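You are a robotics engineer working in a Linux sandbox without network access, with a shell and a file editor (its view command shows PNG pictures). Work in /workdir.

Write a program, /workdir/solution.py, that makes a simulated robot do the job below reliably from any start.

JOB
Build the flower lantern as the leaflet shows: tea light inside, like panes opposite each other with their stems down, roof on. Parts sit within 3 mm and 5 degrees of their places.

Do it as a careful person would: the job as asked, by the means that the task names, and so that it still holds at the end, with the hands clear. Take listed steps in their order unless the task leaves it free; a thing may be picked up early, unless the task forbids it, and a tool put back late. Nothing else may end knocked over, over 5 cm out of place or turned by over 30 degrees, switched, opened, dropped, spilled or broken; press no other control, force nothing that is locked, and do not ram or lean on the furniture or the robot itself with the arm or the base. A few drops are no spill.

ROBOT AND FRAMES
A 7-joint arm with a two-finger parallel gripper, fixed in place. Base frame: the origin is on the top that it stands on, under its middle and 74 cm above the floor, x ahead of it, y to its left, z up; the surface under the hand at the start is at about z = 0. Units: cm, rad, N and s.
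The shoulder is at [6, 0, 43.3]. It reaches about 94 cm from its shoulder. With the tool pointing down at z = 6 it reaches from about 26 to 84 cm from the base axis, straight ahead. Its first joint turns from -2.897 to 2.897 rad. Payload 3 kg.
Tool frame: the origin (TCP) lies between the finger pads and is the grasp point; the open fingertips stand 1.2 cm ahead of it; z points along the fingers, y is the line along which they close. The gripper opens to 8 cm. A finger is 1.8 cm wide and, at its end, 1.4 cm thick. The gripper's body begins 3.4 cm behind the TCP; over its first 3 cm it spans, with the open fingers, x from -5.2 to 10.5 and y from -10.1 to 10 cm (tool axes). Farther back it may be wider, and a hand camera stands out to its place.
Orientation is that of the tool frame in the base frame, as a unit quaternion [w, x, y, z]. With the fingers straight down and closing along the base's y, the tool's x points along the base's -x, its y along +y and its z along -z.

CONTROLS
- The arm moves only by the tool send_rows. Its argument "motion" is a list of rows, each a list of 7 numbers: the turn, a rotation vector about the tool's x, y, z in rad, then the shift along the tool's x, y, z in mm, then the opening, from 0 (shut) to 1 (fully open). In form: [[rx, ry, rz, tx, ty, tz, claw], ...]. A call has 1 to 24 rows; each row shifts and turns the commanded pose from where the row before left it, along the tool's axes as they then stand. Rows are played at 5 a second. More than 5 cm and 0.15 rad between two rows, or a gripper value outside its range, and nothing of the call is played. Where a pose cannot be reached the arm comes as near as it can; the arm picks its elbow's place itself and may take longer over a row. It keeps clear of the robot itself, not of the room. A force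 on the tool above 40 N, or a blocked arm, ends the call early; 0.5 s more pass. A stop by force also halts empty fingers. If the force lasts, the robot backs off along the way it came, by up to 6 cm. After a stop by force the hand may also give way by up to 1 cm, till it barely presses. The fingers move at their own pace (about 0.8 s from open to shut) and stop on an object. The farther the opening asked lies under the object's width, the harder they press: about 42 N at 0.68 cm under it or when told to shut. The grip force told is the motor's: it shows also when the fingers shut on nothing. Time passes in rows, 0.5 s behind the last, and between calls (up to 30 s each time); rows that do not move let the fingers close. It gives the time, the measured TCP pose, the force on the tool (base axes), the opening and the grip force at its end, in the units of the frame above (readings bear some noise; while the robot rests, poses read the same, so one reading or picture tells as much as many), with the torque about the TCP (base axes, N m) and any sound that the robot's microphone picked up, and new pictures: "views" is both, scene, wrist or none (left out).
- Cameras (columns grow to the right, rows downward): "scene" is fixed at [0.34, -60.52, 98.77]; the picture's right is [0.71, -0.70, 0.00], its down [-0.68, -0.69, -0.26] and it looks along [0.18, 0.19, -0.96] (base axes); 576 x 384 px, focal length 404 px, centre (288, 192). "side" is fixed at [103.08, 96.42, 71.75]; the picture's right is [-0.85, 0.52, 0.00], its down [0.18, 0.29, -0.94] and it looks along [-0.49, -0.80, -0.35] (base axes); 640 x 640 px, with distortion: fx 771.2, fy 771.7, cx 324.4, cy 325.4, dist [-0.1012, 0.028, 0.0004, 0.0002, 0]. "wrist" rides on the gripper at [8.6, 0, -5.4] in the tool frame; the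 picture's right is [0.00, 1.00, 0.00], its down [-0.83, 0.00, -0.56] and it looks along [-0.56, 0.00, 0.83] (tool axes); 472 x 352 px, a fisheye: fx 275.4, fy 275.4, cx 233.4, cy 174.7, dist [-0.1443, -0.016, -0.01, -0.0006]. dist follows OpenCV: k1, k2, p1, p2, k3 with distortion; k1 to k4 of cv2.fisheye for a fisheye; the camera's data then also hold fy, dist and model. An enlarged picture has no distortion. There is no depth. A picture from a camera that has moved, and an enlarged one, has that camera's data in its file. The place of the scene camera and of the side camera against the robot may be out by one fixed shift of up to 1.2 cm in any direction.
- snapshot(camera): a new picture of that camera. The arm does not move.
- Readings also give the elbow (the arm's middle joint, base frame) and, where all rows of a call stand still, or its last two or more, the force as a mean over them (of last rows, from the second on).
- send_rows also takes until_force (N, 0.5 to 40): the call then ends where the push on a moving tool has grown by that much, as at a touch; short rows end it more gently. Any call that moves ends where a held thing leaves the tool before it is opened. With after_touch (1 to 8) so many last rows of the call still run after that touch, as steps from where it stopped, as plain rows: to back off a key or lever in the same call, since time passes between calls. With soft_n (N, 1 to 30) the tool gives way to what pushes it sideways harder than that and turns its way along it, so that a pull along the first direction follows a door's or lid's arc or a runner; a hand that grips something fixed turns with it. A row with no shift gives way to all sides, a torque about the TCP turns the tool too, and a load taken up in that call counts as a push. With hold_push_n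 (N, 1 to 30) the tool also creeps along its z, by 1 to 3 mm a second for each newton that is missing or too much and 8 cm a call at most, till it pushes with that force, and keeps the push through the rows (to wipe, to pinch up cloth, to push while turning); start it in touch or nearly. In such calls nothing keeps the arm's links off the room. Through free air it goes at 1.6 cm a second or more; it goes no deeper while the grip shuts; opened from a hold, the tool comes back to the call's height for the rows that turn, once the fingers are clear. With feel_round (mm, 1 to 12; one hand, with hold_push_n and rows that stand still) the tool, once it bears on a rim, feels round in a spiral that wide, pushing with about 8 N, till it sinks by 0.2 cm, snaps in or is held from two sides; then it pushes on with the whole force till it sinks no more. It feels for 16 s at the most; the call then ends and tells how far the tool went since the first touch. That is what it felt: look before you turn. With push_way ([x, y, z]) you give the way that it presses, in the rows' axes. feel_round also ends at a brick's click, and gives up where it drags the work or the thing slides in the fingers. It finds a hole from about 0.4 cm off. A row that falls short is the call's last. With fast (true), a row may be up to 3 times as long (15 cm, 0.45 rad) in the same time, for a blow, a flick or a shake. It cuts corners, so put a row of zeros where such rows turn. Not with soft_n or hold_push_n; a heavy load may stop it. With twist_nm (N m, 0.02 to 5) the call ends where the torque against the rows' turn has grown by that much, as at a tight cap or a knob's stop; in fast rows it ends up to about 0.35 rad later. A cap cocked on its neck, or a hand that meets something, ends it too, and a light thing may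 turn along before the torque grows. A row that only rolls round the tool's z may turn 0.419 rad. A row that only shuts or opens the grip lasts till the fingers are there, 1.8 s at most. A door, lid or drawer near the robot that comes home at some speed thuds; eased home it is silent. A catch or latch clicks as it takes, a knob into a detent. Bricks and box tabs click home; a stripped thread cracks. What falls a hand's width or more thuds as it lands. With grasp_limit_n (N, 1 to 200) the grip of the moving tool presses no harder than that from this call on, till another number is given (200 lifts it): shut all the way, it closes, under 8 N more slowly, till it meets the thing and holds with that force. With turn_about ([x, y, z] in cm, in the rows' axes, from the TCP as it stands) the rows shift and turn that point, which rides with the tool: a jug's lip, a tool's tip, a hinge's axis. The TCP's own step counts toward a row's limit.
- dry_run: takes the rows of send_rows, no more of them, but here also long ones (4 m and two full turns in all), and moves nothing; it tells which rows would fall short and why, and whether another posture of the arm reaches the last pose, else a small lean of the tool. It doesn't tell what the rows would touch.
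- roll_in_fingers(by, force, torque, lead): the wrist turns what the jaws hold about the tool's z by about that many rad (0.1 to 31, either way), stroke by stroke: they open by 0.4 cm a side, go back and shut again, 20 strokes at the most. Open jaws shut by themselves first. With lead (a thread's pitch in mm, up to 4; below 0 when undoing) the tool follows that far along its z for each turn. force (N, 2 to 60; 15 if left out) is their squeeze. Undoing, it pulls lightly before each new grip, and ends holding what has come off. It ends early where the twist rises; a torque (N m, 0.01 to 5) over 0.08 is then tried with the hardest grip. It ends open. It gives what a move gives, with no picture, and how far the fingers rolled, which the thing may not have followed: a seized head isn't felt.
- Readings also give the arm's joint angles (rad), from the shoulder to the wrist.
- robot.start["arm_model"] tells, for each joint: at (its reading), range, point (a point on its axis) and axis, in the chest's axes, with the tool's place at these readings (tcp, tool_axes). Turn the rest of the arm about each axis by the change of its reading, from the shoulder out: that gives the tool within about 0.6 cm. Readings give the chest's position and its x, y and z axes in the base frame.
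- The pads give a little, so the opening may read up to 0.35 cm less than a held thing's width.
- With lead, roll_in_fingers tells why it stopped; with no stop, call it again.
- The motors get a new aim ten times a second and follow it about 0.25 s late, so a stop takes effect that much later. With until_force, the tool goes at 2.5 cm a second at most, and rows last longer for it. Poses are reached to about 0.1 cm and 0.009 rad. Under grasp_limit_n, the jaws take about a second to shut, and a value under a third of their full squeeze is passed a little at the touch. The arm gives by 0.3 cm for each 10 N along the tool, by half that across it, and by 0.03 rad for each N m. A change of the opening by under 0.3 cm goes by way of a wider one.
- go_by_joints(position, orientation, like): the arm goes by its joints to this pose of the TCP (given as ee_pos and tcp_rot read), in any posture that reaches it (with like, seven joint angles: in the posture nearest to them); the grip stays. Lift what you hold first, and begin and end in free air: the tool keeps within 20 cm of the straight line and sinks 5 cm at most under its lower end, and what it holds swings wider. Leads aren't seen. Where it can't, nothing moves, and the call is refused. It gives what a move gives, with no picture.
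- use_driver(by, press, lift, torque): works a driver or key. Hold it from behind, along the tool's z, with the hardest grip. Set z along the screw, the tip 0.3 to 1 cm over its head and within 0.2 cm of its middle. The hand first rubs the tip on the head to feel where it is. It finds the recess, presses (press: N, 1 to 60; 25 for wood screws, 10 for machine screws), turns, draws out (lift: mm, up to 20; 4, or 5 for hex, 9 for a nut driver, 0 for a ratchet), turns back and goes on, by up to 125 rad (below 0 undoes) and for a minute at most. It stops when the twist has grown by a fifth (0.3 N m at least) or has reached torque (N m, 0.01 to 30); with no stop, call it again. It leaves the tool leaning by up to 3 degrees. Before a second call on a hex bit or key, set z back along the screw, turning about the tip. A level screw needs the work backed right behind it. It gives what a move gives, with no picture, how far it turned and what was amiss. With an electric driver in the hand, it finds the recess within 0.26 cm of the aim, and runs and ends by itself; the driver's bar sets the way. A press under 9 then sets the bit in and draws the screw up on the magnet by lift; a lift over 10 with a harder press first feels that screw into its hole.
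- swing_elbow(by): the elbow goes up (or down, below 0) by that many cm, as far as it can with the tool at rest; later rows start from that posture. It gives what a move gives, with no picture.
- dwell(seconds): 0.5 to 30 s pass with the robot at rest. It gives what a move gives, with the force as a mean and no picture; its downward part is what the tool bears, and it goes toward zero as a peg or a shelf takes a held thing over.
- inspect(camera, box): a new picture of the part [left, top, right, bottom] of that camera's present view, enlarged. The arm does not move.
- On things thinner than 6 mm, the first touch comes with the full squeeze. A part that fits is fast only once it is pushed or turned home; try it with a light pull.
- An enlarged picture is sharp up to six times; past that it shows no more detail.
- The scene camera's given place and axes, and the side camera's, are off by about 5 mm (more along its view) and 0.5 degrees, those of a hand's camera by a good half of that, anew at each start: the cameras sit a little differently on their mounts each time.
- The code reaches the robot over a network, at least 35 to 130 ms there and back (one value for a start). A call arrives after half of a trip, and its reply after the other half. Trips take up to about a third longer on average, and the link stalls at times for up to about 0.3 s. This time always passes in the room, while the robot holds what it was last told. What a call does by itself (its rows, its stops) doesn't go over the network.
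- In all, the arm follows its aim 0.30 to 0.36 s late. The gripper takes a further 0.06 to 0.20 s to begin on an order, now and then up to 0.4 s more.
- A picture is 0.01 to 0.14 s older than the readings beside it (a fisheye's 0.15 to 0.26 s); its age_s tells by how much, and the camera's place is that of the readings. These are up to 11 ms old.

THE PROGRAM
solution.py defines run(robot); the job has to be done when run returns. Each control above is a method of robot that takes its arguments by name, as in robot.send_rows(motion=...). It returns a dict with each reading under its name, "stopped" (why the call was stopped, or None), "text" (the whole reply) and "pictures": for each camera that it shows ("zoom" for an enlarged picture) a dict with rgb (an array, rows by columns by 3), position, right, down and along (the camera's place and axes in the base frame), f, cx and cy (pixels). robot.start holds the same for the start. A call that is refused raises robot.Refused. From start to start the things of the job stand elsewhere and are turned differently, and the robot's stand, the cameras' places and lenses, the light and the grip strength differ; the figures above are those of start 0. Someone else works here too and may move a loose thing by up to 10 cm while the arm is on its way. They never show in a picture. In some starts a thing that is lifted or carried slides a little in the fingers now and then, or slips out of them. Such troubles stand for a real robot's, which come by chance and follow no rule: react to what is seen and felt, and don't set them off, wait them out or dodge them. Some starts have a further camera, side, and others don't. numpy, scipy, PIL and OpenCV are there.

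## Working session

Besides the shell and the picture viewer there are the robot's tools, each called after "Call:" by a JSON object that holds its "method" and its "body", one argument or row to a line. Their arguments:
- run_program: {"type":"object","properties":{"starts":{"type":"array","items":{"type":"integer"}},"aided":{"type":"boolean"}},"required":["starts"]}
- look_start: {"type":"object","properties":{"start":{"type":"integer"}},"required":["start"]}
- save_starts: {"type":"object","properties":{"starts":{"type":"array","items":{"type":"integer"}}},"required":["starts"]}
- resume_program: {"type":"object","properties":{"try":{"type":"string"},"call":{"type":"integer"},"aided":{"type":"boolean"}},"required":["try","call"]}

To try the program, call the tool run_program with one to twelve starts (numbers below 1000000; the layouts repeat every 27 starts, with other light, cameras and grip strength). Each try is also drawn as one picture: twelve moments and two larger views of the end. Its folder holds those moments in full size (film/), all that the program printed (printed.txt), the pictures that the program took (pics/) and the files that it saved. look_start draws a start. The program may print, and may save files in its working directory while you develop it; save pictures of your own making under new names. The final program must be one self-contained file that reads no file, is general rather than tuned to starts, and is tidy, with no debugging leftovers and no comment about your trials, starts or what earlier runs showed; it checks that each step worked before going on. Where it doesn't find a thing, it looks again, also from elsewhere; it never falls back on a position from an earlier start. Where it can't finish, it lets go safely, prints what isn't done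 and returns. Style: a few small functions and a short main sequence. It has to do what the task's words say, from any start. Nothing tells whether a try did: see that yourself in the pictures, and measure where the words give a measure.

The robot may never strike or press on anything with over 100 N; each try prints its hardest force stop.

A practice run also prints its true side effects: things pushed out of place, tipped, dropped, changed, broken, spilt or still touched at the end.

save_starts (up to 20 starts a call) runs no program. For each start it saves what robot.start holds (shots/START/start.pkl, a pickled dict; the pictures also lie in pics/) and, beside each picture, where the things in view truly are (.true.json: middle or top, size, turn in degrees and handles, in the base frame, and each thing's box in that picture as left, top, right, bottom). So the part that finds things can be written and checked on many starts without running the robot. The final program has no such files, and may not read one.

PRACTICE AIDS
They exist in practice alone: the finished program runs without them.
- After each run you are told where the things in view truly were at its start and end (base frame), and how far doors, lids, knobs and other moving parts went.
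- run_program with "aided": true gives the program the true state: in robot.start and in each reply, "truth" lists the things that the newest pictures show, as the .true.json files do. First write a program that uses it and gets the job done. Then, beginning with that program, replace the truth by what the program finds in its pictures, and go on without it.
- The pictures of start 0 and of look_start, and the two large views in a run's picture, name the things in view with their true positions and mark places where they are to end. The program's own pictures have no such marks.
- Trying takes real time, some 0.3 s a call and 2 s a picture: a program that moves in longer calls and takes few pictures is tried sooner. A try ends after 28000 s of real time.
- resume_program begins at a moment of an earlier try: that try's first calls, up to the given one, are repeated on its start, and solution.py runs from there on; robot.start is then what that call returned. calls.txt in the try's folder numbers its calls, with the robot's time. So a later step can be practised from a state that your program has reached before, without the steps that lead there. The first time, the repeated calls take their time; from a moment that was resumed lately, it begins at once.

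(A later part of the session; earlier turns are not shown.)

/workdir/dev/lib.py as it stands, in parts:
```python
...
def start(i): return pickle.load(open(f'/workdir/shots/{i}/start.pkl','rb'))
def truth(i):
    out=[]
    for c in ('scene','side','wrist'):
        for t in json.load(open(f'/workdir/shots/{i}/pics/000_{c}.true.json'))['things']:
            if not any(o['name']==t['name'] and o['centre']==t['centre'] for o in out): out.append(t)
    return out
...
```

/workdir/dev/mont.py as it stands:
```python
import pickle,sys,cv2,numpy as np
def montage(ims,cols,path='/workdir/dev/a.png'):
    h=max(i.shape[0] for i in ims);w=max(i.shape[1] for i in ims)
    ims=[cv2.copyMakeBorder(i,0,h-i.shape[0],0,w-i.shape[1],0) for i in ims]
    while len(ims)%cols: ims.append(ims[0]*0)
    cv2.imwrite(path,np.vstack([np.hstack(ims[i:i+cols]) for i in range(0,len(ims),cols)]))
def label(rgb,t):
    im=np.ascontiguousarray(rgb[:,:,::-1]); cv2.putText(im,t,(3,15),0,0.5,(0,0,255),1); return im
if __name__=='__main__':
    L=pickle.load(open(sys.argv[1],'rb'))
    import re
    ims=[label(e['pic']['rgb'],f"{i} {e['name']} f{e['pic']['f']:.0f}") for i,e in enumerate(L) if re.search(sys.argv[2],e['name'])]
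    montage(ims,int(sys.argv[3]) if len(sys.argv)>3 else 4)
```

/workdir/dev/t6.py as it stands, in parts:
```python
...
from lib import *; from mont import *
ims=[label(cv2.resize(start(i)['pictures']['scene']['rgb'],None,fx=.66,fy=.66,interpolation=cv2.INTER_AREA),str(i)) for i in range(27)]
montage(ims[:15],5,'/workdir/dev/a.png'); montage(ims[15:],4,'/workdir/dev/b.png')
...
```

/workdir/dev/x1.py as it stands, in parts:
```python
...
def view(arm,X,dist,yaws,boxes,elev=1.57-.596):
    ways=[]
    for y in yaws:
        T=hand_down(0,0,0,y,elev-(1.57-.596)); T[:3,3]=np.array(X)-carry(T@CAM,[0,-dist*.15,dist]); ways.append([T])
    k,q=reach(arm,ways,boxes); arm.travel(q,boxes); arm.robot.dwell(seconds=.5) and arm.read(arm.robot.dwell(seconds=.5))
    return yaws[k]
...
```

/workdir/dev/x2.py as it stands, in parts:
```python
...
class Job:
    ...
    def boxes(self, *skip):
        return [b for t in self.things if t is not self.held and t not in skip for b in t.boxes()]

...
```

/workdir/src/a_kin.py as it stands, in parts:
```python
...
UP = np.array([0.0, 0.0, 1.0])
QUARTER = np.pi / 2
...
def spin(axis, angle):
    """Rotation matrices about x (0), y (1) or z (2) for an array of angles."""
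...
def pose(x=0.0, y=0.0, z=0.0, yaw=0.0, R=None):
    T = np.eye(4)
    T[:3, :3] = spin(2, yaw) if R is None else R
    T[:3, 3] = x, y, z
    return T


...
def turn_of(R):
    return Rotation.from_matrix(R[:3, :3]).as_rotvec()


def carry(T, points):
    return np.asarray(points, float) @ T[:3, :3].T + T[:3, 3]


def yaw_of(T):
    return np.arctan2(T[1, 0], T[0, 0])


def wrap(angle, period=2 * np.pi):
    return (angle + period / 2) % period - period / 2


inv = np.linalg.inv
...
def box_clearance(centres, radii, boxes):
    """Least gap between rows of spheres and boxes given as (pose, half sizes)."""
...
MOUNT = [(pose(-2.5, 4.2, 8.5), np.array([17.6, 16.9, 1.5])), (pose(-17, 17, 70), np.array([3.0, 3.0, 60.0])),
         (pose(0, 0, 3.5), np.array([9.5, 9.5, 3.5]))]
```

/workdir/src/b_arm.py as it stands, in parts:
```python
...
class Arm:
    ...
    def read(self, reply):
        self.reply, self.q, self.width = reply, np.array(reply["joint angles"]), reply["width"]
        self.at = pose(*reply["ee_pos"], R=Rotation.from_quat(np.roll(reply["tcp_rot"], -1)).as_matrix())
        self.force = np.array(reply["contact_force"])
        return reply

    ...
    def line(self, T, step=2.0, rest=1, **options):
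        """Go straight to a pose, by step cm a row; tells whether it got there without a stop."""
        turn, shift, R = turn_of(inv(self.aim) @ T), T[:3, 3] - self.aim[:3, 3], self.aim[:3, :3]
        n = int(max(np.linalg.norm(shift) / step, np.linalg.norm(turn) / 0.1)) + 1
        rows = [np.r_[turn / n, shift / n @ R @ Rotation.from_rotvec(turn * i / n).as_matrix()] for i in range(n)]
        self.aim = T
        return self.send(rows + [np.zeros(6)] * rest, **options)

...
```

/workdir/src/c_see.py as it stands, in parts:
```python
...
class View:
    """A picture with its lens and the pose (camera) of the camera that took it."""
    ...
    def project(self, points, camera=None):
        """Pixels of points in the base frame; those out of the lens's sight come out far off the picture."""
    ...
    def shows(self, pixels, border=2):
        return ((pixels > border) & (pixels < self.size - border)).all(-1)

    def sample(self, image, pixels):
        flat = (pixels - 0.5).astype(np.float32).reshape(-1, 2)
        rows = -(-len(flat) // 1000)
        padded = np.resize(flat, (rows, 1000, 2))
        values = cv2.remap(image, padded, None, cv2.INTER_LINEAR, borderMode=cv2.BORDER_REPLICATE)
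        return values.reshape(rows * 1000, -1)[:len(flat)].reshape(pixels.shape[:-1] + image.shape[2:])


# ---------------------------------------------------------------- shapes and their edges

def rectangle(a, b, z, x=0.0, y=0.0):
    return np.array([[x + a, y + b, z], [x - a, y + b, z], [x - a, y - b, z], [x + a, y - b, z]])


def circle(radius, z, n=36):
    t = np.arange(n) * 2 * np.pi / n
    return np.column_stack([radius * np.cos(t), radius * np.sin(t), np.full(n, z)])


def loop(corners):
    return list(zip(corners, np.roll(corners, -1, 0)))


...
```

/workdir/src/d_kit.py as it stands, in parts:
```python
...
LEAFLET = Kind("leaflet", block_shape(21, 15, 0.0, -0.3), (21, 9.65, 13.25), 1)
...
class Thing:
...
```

View /workdir/dev/a.png

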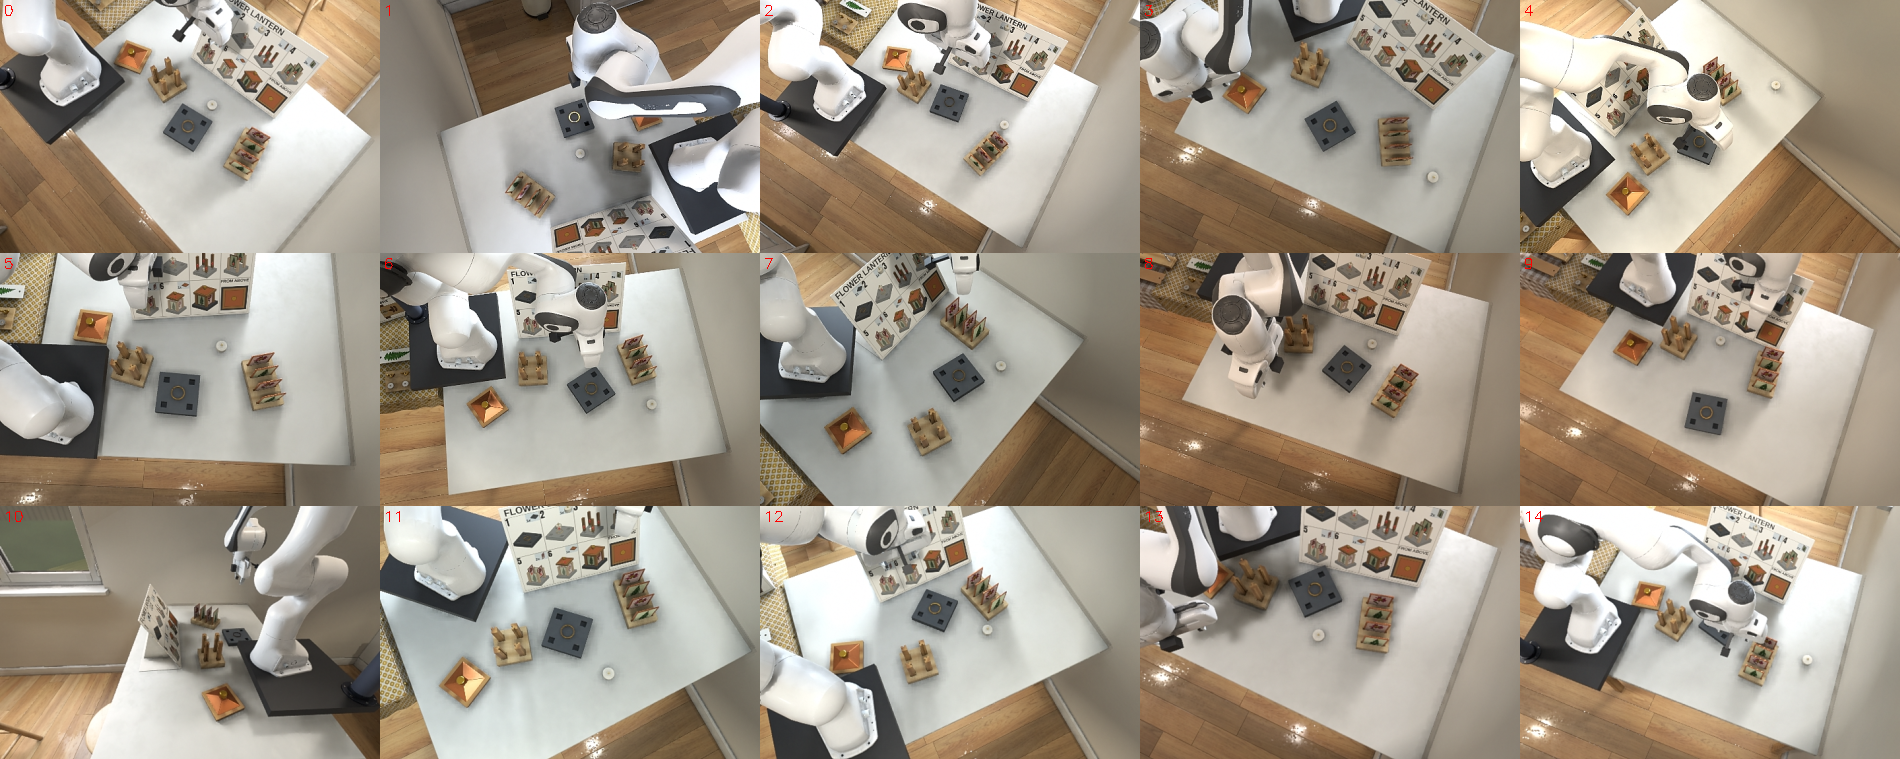

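View /workdir/dev/b.png

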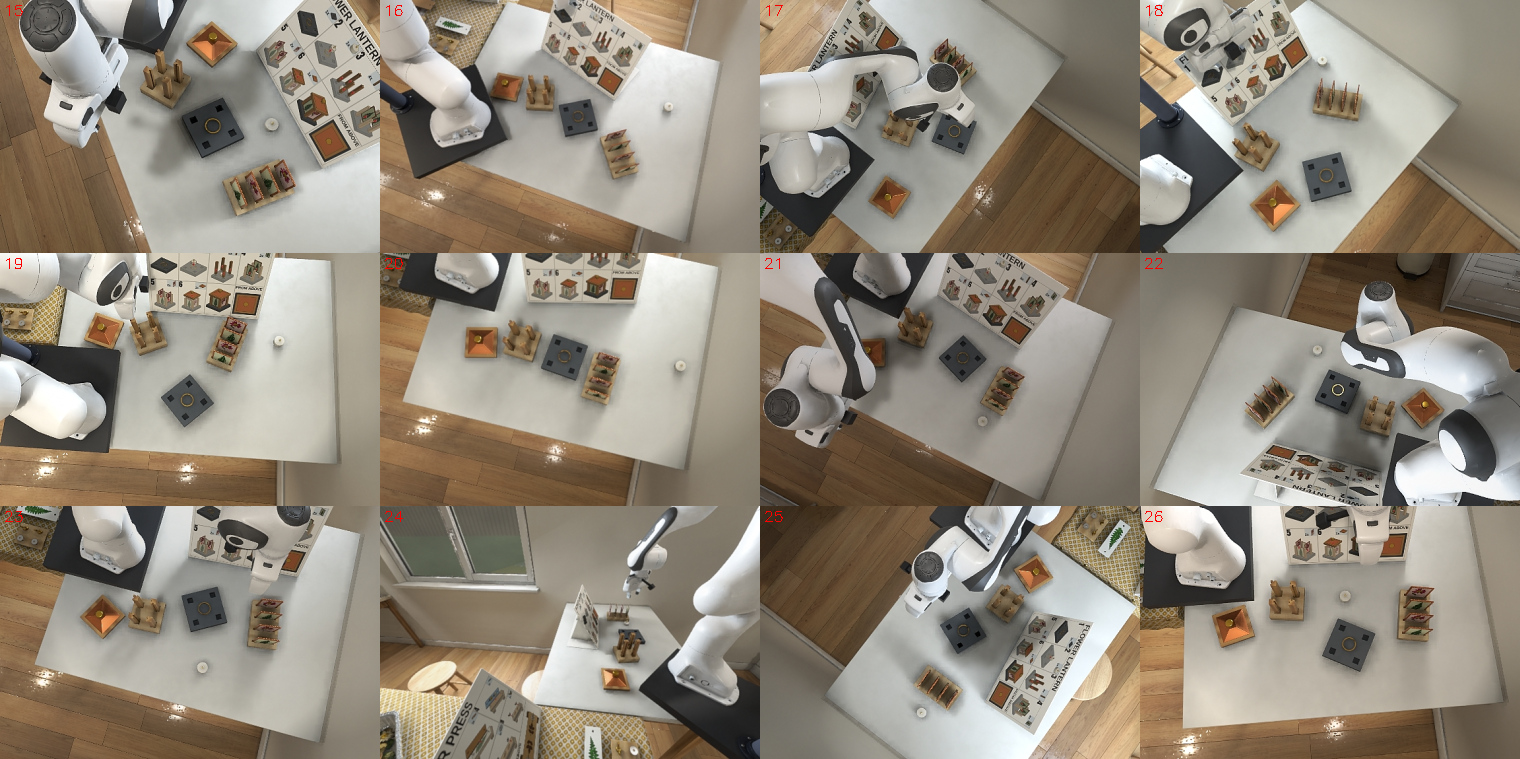

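```bash
cd /workdir && cat > dev/env.py <<'EOF'
import sys,pickle,json,glob; sys.path.insert(0,'/workdir/dev')
for _f in ('a_kin','b_arm','c_see','d_kit'): exec(open(f'/workdir/src/{_f}.py').read())
from lib import start,truth
from mont import montage,label
np.set_printoptions(precision=2,suppress=True,linewidth=200)
def tpose(t): return pose(*t['centre'][:2],t['foot_top_z'][0],np.radians(t['yaw']))
EOF
cat > dev/t7.py <<'EOF'
exec(open('/workdir/dev/env.py').read())
ims=[]
for i in (18,16,0,7):
    t=[t for t in truth(i) if 'leaf' in t['name']][0]
    B=tpose(t)@pose(0,-9.65,0,R=spin(0,np.pi/3))
    u,v=np.meshgrid(np.arange(-24,24,1/15),np.arange(33,-3,-1/15))
    V=View(start(i)['pictures']['scene'])
    im=V.sample(V.rgb,V.project(carry(B,np.stack([u,v,0*u],-1)))).astype(np.uint8)
    im=label(im,str(i))
    for k in range(-20,21,5): cv2.line(im,(int((k+24)*15),530),(int((k+24)*15),540),(255,0,0)); cv2.putText(im,str(k),(int((k+24)*15)-8,526),0,.4,(255,0,0))
    for k in range(0,31,5): cv2.line(im,(0,int((33-k)*15)),(10,int((33-k)*15)),(255,0,0)); cv2.putText(im,str(k),(12,int((33-k)*15)+4),0,.4,(255,0,0))
    ims.append(im)
montage(ims,2)
EOF
python3 dev/t7.py
```

```text
(no output)
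```

View /workdir/dev/a.png

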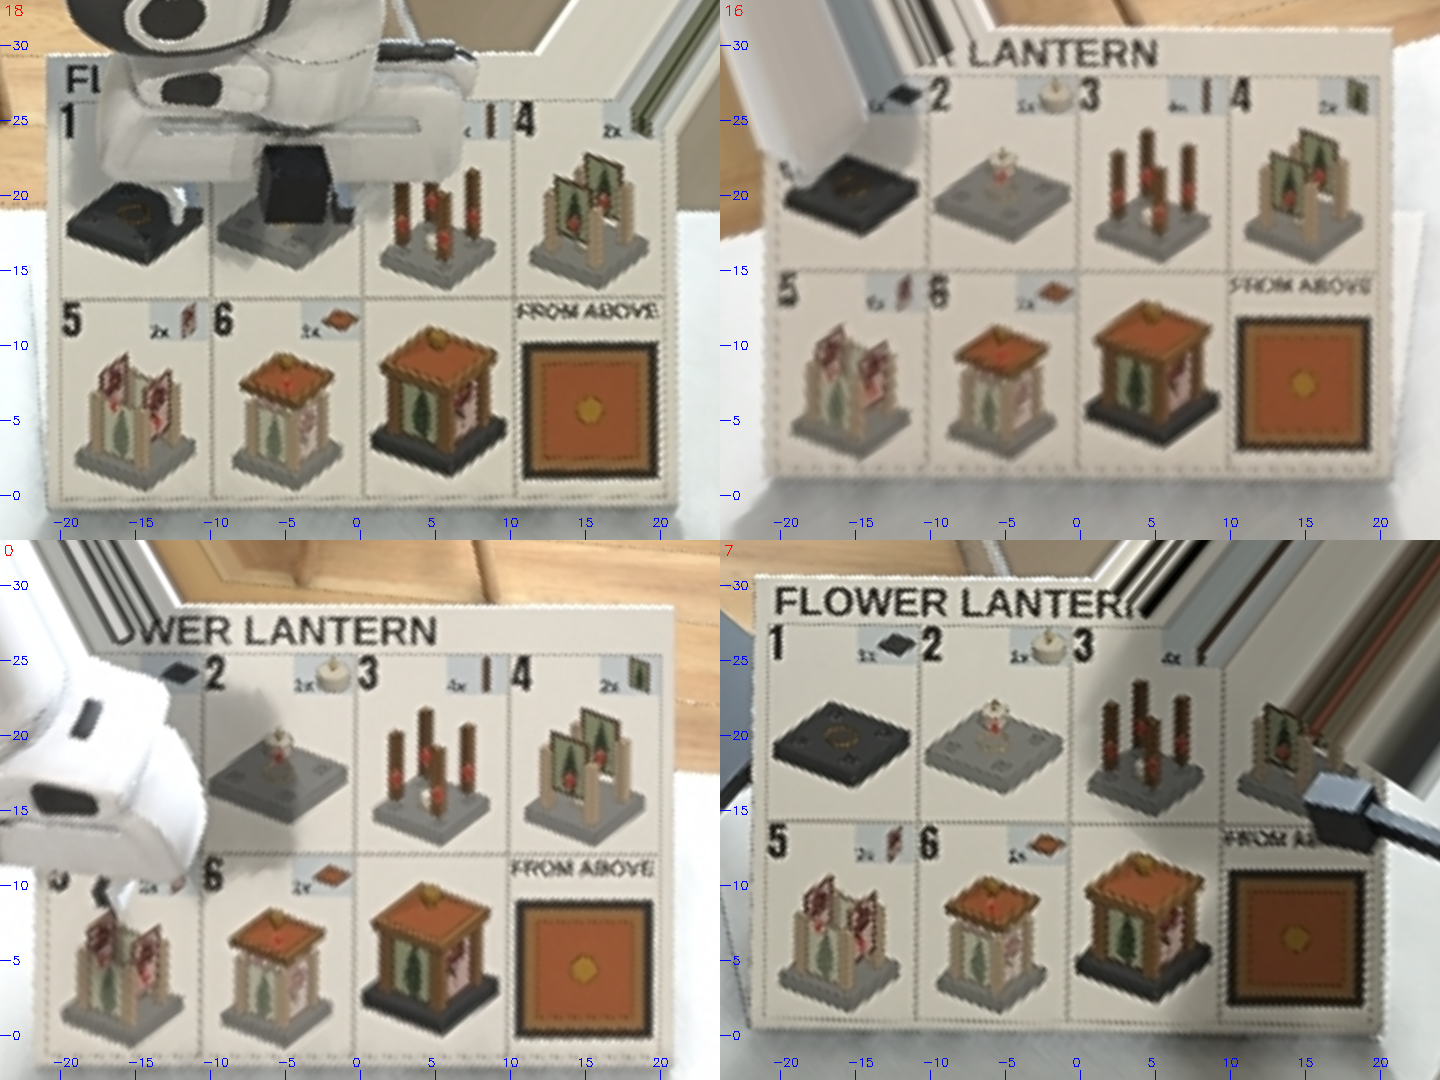

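```bash
cd /workdir && cat > dev/t8.py <<'EOF'
exec(open('/workdir/dev/env.py').read())
def tones(rgb):
    log=np.log(cv2.GaussianBlur(rgb,(0,0),0.7)+6)
    t=np.dstack([log.mean(2),log[...,0]-log[...,1],log[...,1]-log[...,2]])
    f=t.reshape(-1,3); g=f[(np.abs(f[:,1:])<0.15).all(1)]; g=g[g[:,0]>np.median(g[:,0])]
    return t-np.median(g,0), np.median(g,0)
S={}
for i in range(27):
  for c in ('scene','wrist'):
    V=View(start(i)['pictures'][c]); t,w=tones(V.rgb)
    S.setdefault('white',[]).append(w[None])
    T=json.load(open(f'/workdir/shots/{i}/pics/000_{c}.true.json'))['things']
    for th in T:
        P=tpose(th); n=th['name']; q={}
        if 'base' in n: q={'slate':circle(3.2,2.6,8),'table':circle(11,0,12)}
        if 'roof' in n: q={'copper':circle(3,2.3,8),'frame':rectangle(5.3,0,1.6)}
        if 'post holder' in n: q={'holder':circle(1,3,4)}
        if 'pane holder' in n: q={'rack':rectangle(4.4,3,3)}
        if 'grooved' in n: q={'post':np.array([[0,0,12.0]])}
        if 'light' in n: q={'light':circle(1.1,1.8,6),'flame':np.array([[0,0,2.5]]),'bylight':circle(3.5,0,8)}
        if 'fern' in n: q={'fern':np.array([[0,0,8.]]),'fernbg':np.array([[2.3,0,9.],[-2.3,0,9.]])}
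        if 'daisy' in n: q={'daisy':np.array([[0,0,8.]]),'daisybg':np.array([[2.5,0,9.4],[-2.5,0,9.4]])}
        if 'leaf' in n:
            P=P@pose(0,-9.65,0,R=spin(0,np.pi/3)); q={'lred':np.array([[13.3,6,0],[17,6,0],[5,10,0]]),'ldark':np.array([[-17,19,0],[-13,19,0]]),'lpale':np.array([[-17,24,0],[-7,24,0],[-17,15,0],[0,16,0]])}
        for k,p in q.items():
            px=V.project(carry(P,p)); ok=V.shows(px)
            if ok.any(): S.setdefault(k,[]).append(V.sample(t.astype(np.float32),px[ok]))
for k,v in S.items():
    v=np.vstack(v); print('%-8s'%k,len(v),*[np.percentile(v[:,j],[5,25,50,75,95]) for j in range(3)])
EOF
python3 dev/t8.py
```

```text
white    54 [5.11 5.2  5.29 5.35 5.43] [-0.03 -0.01  0.01  0.02  0.05] [0.01 0.03 0.05 0.06 0.08]
slate    421 [-1.2  -0.98 -0.91 -0.84 -0.77] [-0.07 -0.06 -0.05 -0.04  0.07] [-0.08 -0.08 -0.07 -0.05  0.13]
table    623 [-0.75 -0.22 -0.13 -0.07  0.  ] [-0.02 -0.01 -0.    0.    0.02] [-0.02 -0.01 -0.    0.    0.03]
light    314 [-0.8  -0.18 -0.06  0.01  0.11] [-0.01  0.01  0.02  0.02  0.05] [-0.    0.02  0.03  0.04  0.12]
flame    52 [-1.03 -0.27 -0.16 -0.07  0.01] [-0.    0.02  0.03  0.07  0.09] [0.01 0.03 0.08 0.16 0.24]
bylight  420 [-0.5  -0.2  -0.12 -0.06  0.05] [-0.01 -0.01 -0.    0.    0.04] [-0.02 -0.01  0.    0.01  0.06]
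post     167 [-0.98 -0.65 -0.5  -0.41 -0.21] [0.03 0.16 0.21 0.25 0.29] [0.03 0.2  0.31 0.37 0.4 ]
fern     104 [-1.66 -1.15 -0.74 -0.48 -0.22] [-0.24 -0.06  0.    0.11  0.32] [0.03 0.16 0.22 0.33 0.51]
fernbg   206 [-1.26 -0.68 -0.47 -0.28 -0.06] [-0.07 -0.    0.06  0.18  0.29] [0.   0.1  0.19 0.24 0.33]
daisy    105 [-1.42 -1.22 -0.88 -0.58 -0.16] [0.02 0.2  0.29 0.43 0.81] [-0.1   0.    0.09  0.22  0.43]
daisybg  208 [-1.08 -0.7  -0.48 -0.28  0.02] [-0.    0.1   0.18  0.26  0.36] [-0.05  0.01  0.07  0.17  0.28]
copper   295 [-1.21 -0.97 -0.77 -0.53  0.01] [-0.01  0.35  0.48  0.52  0.55] [-0.03  0.39  0.46  0.51  0.77]
frame    152 [-1.07 -0.65 -0.48 -0.33 -0.14] [-0.01  0.13  0.22  0.26  0.52] [-0.04  0.17  0.33  0.37  0.5 ]
lred     95 [-1.19 -0.87 -0.83 -0.78 -0.4 ] [0.08 0.49 0.52 0.53 0.55] [0.11 0.41 0.43 0.45 0.53]
ldark    52 [-1.49 -1.37 -1.12 -1.04  0.08] [-0.04 -0.02 -0.01  0.01  0.03] [-0.04 -0.03 -0.01  0.01  0.04]
lpale    95 [-0.42 -0.28 -0.06  0.04  0.1 ] [-0.    0.02  0.02  0.03  0.04] [-0.01  0.02  0.03  0.04  0.05]
holder   152 [-1.02 -0.77 -0.59 -0.45 -0.34] [0.13 0.15 0.17 0.23 0.29] [0.23 0.25 0.27 0.34 0.39]
rack     111 [-1.09 -0.71 -0.49 -0.36 -0.17] [-0.01  0.11  0.15  0.17  0.3 ] [-0.    0.18  0.24  0.27  0.34]
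```

```bash
cd /workdir && cat > dev/t9.py <<'EOF'
exec(open('/workdir/dev/env.py').read())
L=pickle.load(open('/workdir/runs/011_start21/log.pkl','rb'))
print([(i,e['n'],e['name'],e['width']) for i,e in enumerate(L)])
pick=lambda ns:[label(e['pic']['rgb'],f"{e['n']} f{e['pic']['f']:.0f}") for e in L if e['n'] in ns]
z=[e['n'] for e in L if e['name']=='zoom']
montage(pick([e['n'] for e in L if e['name']=='zoom' and abs(e['width']-3.65)<.15][:2]+[e['n'] for e in L if e['name']=='zoom' and abs(e['width']-1.8)<.1][:2]+[207,211,212]+[e['n'] for e in L if e['name']=='zoom' and abs(e['width']-2.5)<.1][1:2]),4)
EOF
python3 dev/t9.py | cut -c1-100
```

```text
[(0, 2, 'scene', 8.05), (1, 3, 'side', 8.05), (2, 6, 'zoom', 8.05), (3, 10, 'zoom', 8.05), (4, 14, '
```

View /workdir/dev/a.png

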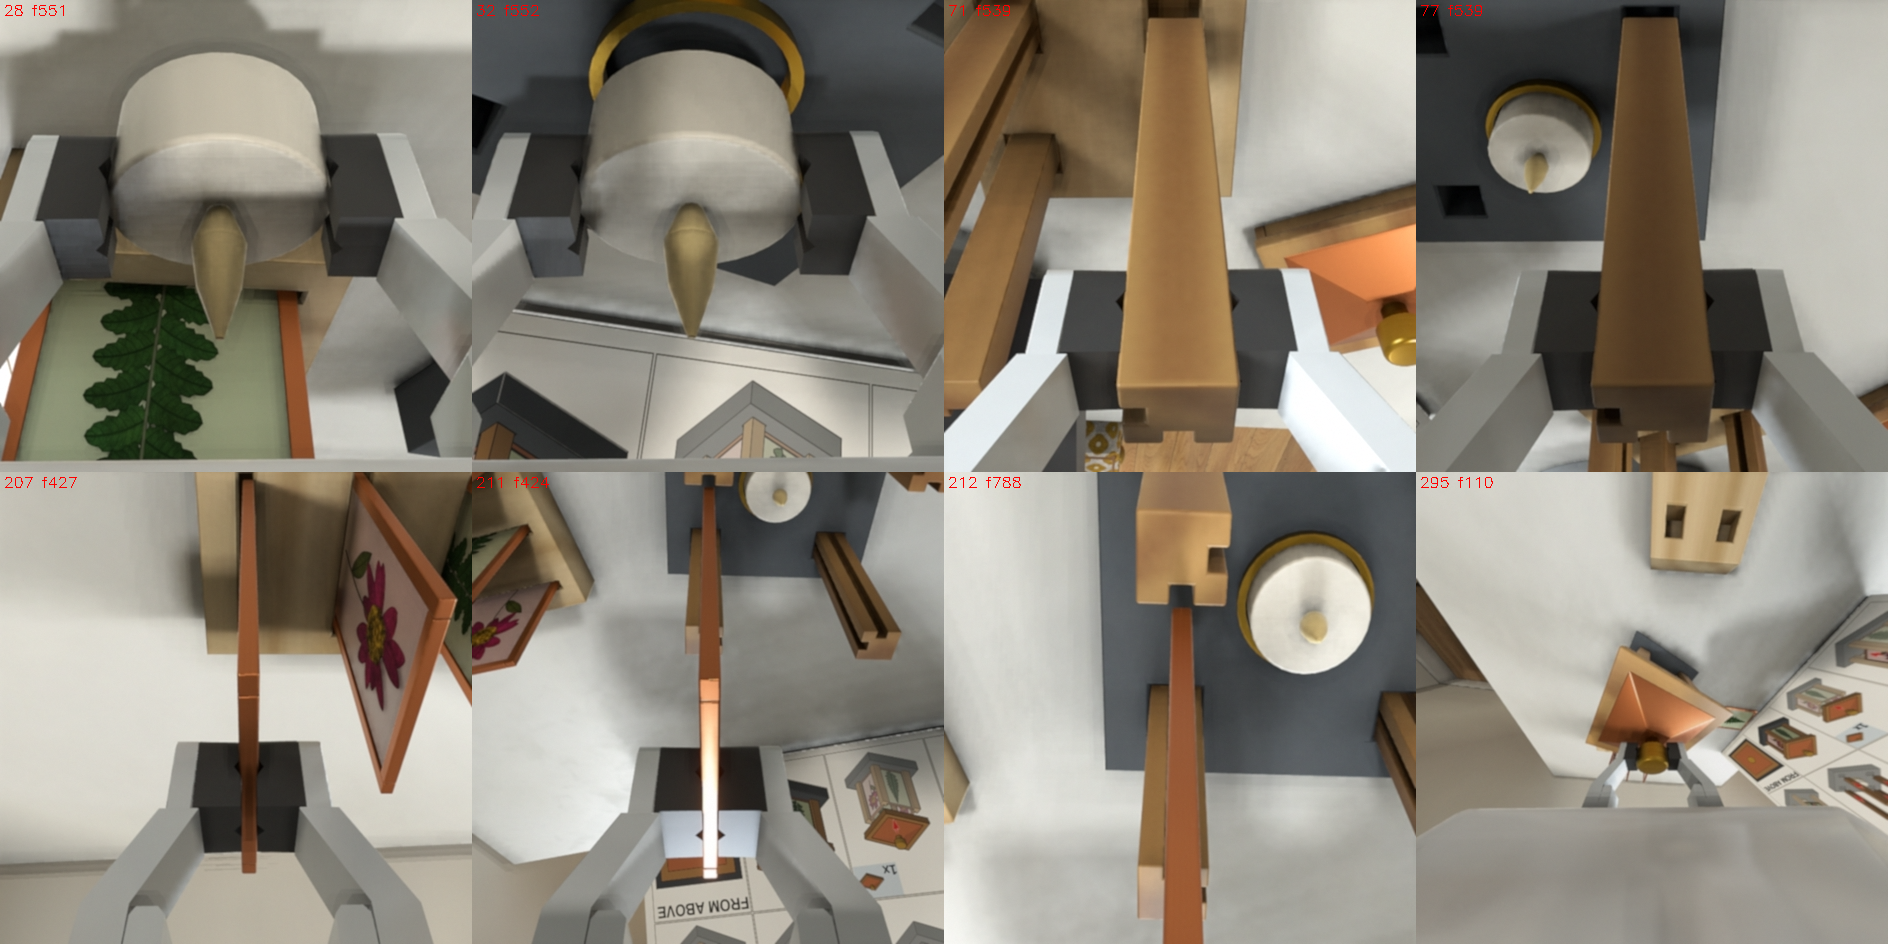

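```bash
cd /workdir && python3 - <<'EOF'
s=open('src/c_see.py').read()
s=s.replace('''

# ---------------------------------------------------------------- shapes and their edges
''','''
    def tones(self):
        """For each pixel: brightness, red over green and green over blue against the table's white, and roughness."""
        log = np.log(cv2.GaussianBlur(self.rgb, (0, 0), 0.7) + 6)
        tones = np.dstack([log.mean(2), log[..., 0] - log[..., 1], log[..., 1] - log[..., 2]])
        grey = tones[(np.abs(tones[..., 1:]) < 0.15).all(2) & (tones[..., 0] > 3)]
        white = np.median(grey[grey[:, 0] >= np.median(grey[:, 0])], 0) if len(grey) else 0
        slope = np.hypot(*np.gradient(cv2.GaussianBlur(tones[..., 0], (0, 0), 0.7)))
        return np.dstack([tones - white, slope / (slope + 0.015)]).astype(np.float32)


# ---------------------------------------------------------------- rough search by colour

# Each tone's middle and spread in the four measures of View.tones.
TONES = {"pale": ((0.0, 0.0, 0.0, 0), (0.6, 0.07, 0.09, 9)), "bare": ((0.0, 0.0, 0.0, 0), (0.8, 0.06, 0.07, 0.55)),
         "rim": ((-0.15, 0.01, 0.02, 0.8), (0.6, 0.06, 0.08, 0.35)), "flame": ((-0.2, 0.06, 0.2, 0), (0.5, 0.08, 0.14, 9)),
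         "slate": ((-0.95, -0.05, -0.07, 0), (0.55, 0.08, 0.08, 9)), "ink": ((-1.2, 0.0, 0.0, 0), (0.6, 0.1, 0.1, 9)),
         "wood": ((-0.55, 0.18, 0.29, 0), (0.8, 0.12, 0.15, 9)), "copper": ((-0.7, 0.48, 0.5, 0), (0.9, 0.2, 0.3, 9)),
         "green": ((-0.9, -0.12, 0.3, 0), (1.2, 0.16, 0.25, 9)), "pink": ((-0.8, 0.45, -0.03, 0), (1.2, 0.35, 0.15, 9))}
CELL = 0.5
GROUND = np.stack(np.meshgrid(np.arange(-40, 105, CELL), np.arange(-100, 100, CELL), [0.0], indexing="ij"), -1)[:, :, 0]


def likeness(tones, name):
    middle, spread = np.float32(TONES[name])
    return np.exp(-(((tones - middle) / spread) ** 2).sum(-1))


def spot_scores(view, spots, yaws):
    """How well a pattern of coloured spots matches the picture, for each yaw and each place on the table."""
    tones, scores = view.tones(), np.ones((len(yaws),) + GROUND.shape[:2], np.float32)
    for name, points in spots.items():
        layers, image = {}, likeness(tones, name)
        for z in set(points[:, 2]):
            pixels = view.project(GROUND + z * UP)
            layers[z] = np.where(view.shows(pixels), view.sample(image, pixels), np.float32(0.15))
        for score, yaw in zip(scores, yaws):
            shifts = np.rint(carry(pose(yaw=yaw), points)[:, :2] / -CELL).astype(int)
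            score *= sum(np.roll(layers[z], s, (0, 1)) for s, z in zip(shifts, points[:, 2])) / len(points)
    return scores


def likely_places(views, spots, turns, taken, count=3):
    """The best few places (with their scores) of a pattern that repeats turns times round, outside the taken boxes."""
    yaws = np.arange(0, 2 * np.pi / turns - 0.01, 0.08)
    scores = sum(spot_scores(view, spots, yaws) for view in views)
    best, points, places = scores.max(0).ravel(), GROUND.reshape(-1, 3), []
    best[box_clearance(points[:, None] + UP, 0, taken) < 1] = 0
    for _ in range(count):
        i = best.argmax()
        places.append((pose(*points[i], yaws[scores.reshape(len(yaws), -1)[:, i].argmax()]), best[i]))
        best[np.linalg.norm(points - points[i], axis=1) < 5] = 0
    return places


# ---------------------------------------------------------------- shapes and their edges
''')
open('src/c_see.py','w').write(s)
EOF
cat > dev/t10.py <<'EOF'
exec(open('/workdir/dev/env.py').read())
import time
def fringe(a,b,z,n=3):
    c=rectangle(a,b,z); return np.vstack([np.linspace(p,q,n,endpoint=False) for p,q in loop(c)])
BOARD=pose(0,-9.65,0,R=spin(0,np.pi/3))
def on_board(*uv): return carry(BOARD,[(u,v,0) for u,v in uv])
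SP={'base':({'slate':np.vstack([fringe(6,6,2.6),circle(3.1,2.6,4)]),'pale':fringe(8.2,8.2,1.3,4)},4),
'roof':({'copper':np.vstack([circle(3,2.0,8),rectangle(3.9,3.9,2.0)]),'wood':fringe(5.3,5.3,1.6),'pale':fringe(7.2,7.2,1.0,4)},4),
'post holder':({'wood':np.vstack([fringe(4.8,4.8,3),circle(1.5,3,4)]),'pale':fringe(7.2,7.2,1.5,4)},4),
'pane holder':({'wood':np.vstack([fringe(4.4,7.8,3,4)]),'pale':fringe(6.6,10.1,1.5,4)},2),
'light':({'flame':np.array([[0,0,2.4]]),'rim':circle(1.9,1.2,12),'bare':circle(3.8,0.5,12)},80),
'leaf':({'copper':on_board((-5,9),(3.7,9),(6.5,9),(13,4),(17.2,4),(13,9),(17.2,9)),'ink':on_board((-17.5,19),(-15,19),(-12.5,19),(10.9,4),(19.3,4),(10.9,9),(19.3,9)),
   'pale':on_board(*[(u,v) for u in (-9.3,-0.7) for v in (4,9)],*[(u,15) for u in (-19,-11,-1,1,11,19)],(-16,24),(-6,24))},1)}
for n,(sp,turns) in SP.items():
    out=[]; t0=time.time()
    for i in range(27):
        T=[t for t in truth(i) if n in t['name']]
        V=View(start(i)['pictures']['scene'])
        taken=MOUNT[2:]+[b for t in truth(i) if 'leaf' in t['name'] and n!='leaf' for b in Thing(LEAFLET,tpose(t)).boxes()]
        P=likely_places([V],sp,turns,taken)
        if not T: out.append(f'{i}:?{P[0][1]:.2f}'); continue
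        d=[np.linalg.norm(p[:2,3]-T[0]['centre'][:2]) for p,_ in P]; k=int(np.argmin(d))
        dy=np.degrees(wrap(yaw_of(P[k][0])-np.radians(T[0]['yaw']),2*np.pi/turns))
        out.append(f'{i}:'+(f'{d[k]:.1f}/{dy:.0f} {P[0][1]:.2f}>{P[1][1]:.2f}' if k==0 and d[k]<4 else f'**rank{k}' if d[k]<4 else f'**MISS {P[0][1]:.2f}'))
    print(n,'%.1fs'%((time.time()-t0)/27),' | '.join(out))
EOF
python3 dev/t10.py
```

```text
base 0.2s 0:1.6/1 0.77>0.42 | 1:1.6/0 0.63>0.36 | 2:0.6/-1 0.78>0.42 | 3:0.2/0 0.79>0.40 | 4:**rank1 | 5:0.9/0 0.79>0.41 | 6:0.8/-2 0.78>0.40 | 7:0.8/1 0.80>0.42 | 8:1.5/-5 0.76>0.40 | 9:1.5/4 0.77>0.37 | 10:2.9/1 0.31>0.27 | 11:1.5/4 0.74>0.40 | 12:0.8/-2 0.67>0.36 | 13:0.4/1 0.56>0.40 | 14:**MISS 0.27 | 15:0.9/-6 0.35>0.29 | 16:0.9/-3 0.69>0.37 | 17:0.9/2 0.64>0.41 | 18:0.6/2 0.82>0.40 | 19:0.4/-2 0.80>0.38 | 20:1.2/-1 0.70>0.37 | 21:1.7/4 0.73>0.39 | 22:1.6/5 0.48>0.39 | 23:0.8/-1 0.69>0.38 | 24:3.8/-44 0.25>0.23 | 25:1.6/-4 0.33>0.27 | 26:0.2/1 0.80>0.41
roof 0.2s 0:1.9/5 0.33>0.07 | 1:1.4/-2 0.05>0.04 | 2:0.3/1 0.37>0.10 | 3:0.4/-3 0.43>0.09 | 4:1.4/1 0.34>0.08 | 5:0.9/3 0.32>0.06 | 6:1.2/-1 0.28>0.07 | 7:1.1/-4 0.35>0.06 | 8:**MISS 0.08 | 9:1.9/1 0.34>0.09 | 10:0.5/-2 0.25>0.06 | 11:2.3/0 0.31>0.06 | 12:0.5/1 0.30>0.08 | 13:**MISS 0.08 | 14:1.2/0 0.34>0.08 | 15:0.6/3 0.35>0.06 | 16:0.8/3 0.21>0.07 | 17:0.3/-0 0.45>0.08 | 18:0.9/2 0.50>0.08 | 19:0.6/4 0.35>0.08 | 20:0.8/5 0.36>0.10 | 21:**rank1 | 22:1.5/1 0.44>0.06 | 23:1.2/2 0.33>0.07 | 24:0.9/2 0.28>0.06 | 25:1.6/-1 0.37>0.07 | 26:0.7/3 0.32>0.07
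post holder 0.2s 0:2.1/-2 0.54>0.36 | 1:**MISS 0.43 | 2:0.2/6 0.47>0.39 | 3:0.2/8 0.44>0.40 | 4:1.2/3 0.54>0.34 | 5:0.5/2 0.44>0.39 | 6:1.4/2 0.58>0.36 | 7:?0.64 | 8:**MISS 0.36 | 9:1.2/-9 0.39>0.32 | 10:?0.26 | 11:?0.59 | 12:1.3/-6 0.58>0.42 | 13:**MISS 0.38 | 14:**rank1 | 15:**rank1 | 16:0.4/3 0.44>0.40 | 17:0.7/5 0.39>0.35 | 18:1.2/-2 0.53>0.50 | 19:1.1/-6 0.56>0.33 | 20:?0.48 | 21:**MISS 0.42 | 22:**rank2 | 23:0.8/2 0.58>0.33 | 24:1.6/0 0.40>0.36 | 25:**MISS 0.35 | 26:0.4/4 0.60>0.39
pane holder 0.2s 0:?0.50 | 1:?0.48 | 2:0.7/3 0.37>0.36 | 3:?0.43 | 4:?0.37 | 5:?0.43 | 6:**rank1 | 7:**rank2 | 8:?0.37 | 9:1.8/1 0.37>0.31 | 10:**rank1 | 11:**rank1 | 12:**MISS 0.44 | 13:?0.38 | 14:**rank1 | 15:?0.40 | 16:?0.43 | 17:**MISS 0.29 | 18:1.1/-2 0.53>0.33 | 19:**rank1 | 20:?0.38 | 21:?0.40 | 22:?0.60 | 23:**rank1 | 24:2.7/2 0.42>0.35 | 25:?0.62 | 26:**rank1
light 0.2s 0:1.6/0 0.31>0.20 | 1:1.0/-2 0.21>0.09 | 2:1.0/-1 0.20>0.11 | 3:0.5/2 0.39>0.19 | 4:2.7/1 0.33>0.08 | 5:0.9/-2 0.34>0.08 | 6:1.1/1 0.31>0.09 | 7:0.9/1 0.32>0.16 | 8:1.8/1 0.30>0.19 | 9:1.3/2 0.18>0.09 | 10:**MISS 0.06 | 11:1.5/-2 0.35>0.14 | 12:0.4/1 0.24>0.09 | 13:0.6/-1 0.39>0.11 | 14:1.4/1 0.28>0.19 | 15:0.6/-0 0.33>0.22 | 16:**rank1 | 17:**MISS 0.08 | 18:1.0/1 0.23>0.10 | 19:0.1/0 0.31>0.09 | 20:1.3/-1 0.33>0.13 | 21:1.4/2 0.26>0.20 | 22:1.7/1 0.32>0.15 | 23:0.7/2 0.41>0.08 | 24:**rank1 | 25:1.8/-2 0.33>0.09 | 26:0.7/2 0.37>0.10
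leaf 0.4s 0:**rank2 | 1:?0.18 | 2:**MISS 0.11 | 3:?0.24 | 4:?0.09 | 5:1.3/-1 0.13>0.13 | 6:1.1/2 0.07>0.07 | 7:1.5/0 0.17>0.07 | 8:?0.22 | 9:1.1/0 0.20>0.06 | 10:?0.06 | 11:1.5/3 0.26>0.08 | 12:1.6/-4 0.19>0.12 | 13:?0.22 | 14:1.3/4 0.23>0.14 | 15:?0.37 | 16:1.4/3 0.22>0.12 | 17:?0.13 | 18:1.2/2 0.21>0.13 | 19:1.0/1 0.19>0.10 | 20:1.9/1 0.23>0.09 | 21:?0.29 | 22:?0.15 | 23:**MISS 0.07 | 24:**MISS 0.05 | 25:?0.14 | 26:0.4/1 0.13>0.08
```

```bash
cd /workdir && cat > dev/t11.py <<'EOF'
exec(open('/workdir/dev/env.py').read())
N=pose(8.6, 0, -5.4, R=spin(1, -0.5964) @ spin(2, QUARTER))
D=[]
for i in range(27):
    s=start(i); E=pose(*s['ee_pos'],R=Rotation.from_quat(np.roll(s['tcp_rot'],-1)).as_matrix())
    d=inv(N)@inv(E)@View(s['pictures']['wrist']).camera; D.append(np.r_[d[:3,3],100*turn_of(d),s['pictures']['wrist']['f'],np.array(s['chest position'])])
D=np.array(D); print(D.mean(0)); print(D.std(0)); print(np.abs(D-D.mean(0)).max(0))
EOF
python3 dev/t11.py; grep -h calib runs/011*/printed.txt | cut -c1-120
```

```text
[  0.02  -0.02   0.06  -0.04  -0.    -0.   275.4    0.    -0.    43.3 ]
[0.07 0.07 0.06 0.07 0.12 0.1  0.   0.01 0.01 0.01]
[0.17 0.12 0.11 0.2  0.33 0.27 0.   0.02 0.02 0.02]
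calib [ 0.208 -0.119  0.152  0.    -0.001 -0.002 -0.038  0.011 -0.01 ] 0.9571220278739929 [ 36.94 -35.51   0.  ] yaw 176
calib [-0.046  0.023 -0.154 -0.001  0.     0.001  0.014  0.039  0.01 ] 0.9547948241233826 [32.69 12.76  0.  ] yaw -175.4
calib [ 0.127  0.078  0.075  0.     0.001  0.     0.024 -0.049  0.005] 0.9796353578567505 [ 24.66 -38.53   0.  ] yaw -79
calib [ 0.005 -0.136  0.111 -0.     0.002  0.002  0.028  0.018 -0.002] 0.9327340722084045 [ 43.79 -15.17   0.  ] yaw 68.
calib [ 0.005  0.15  -0.375 -0.002 -0.001 -0.001 -0.037 -0.048 -0.006] 0.9545782804489136 [ 42.54 -29.58   0.  ] yaw -67
calib [ 0.094 -0.04  -0.305 -0.001 -0.001 -0.001  0.04   0.055 -0.01 ] 0.9501136541366577 [ 44.16 -20.96   0.  ] yaw -21
```

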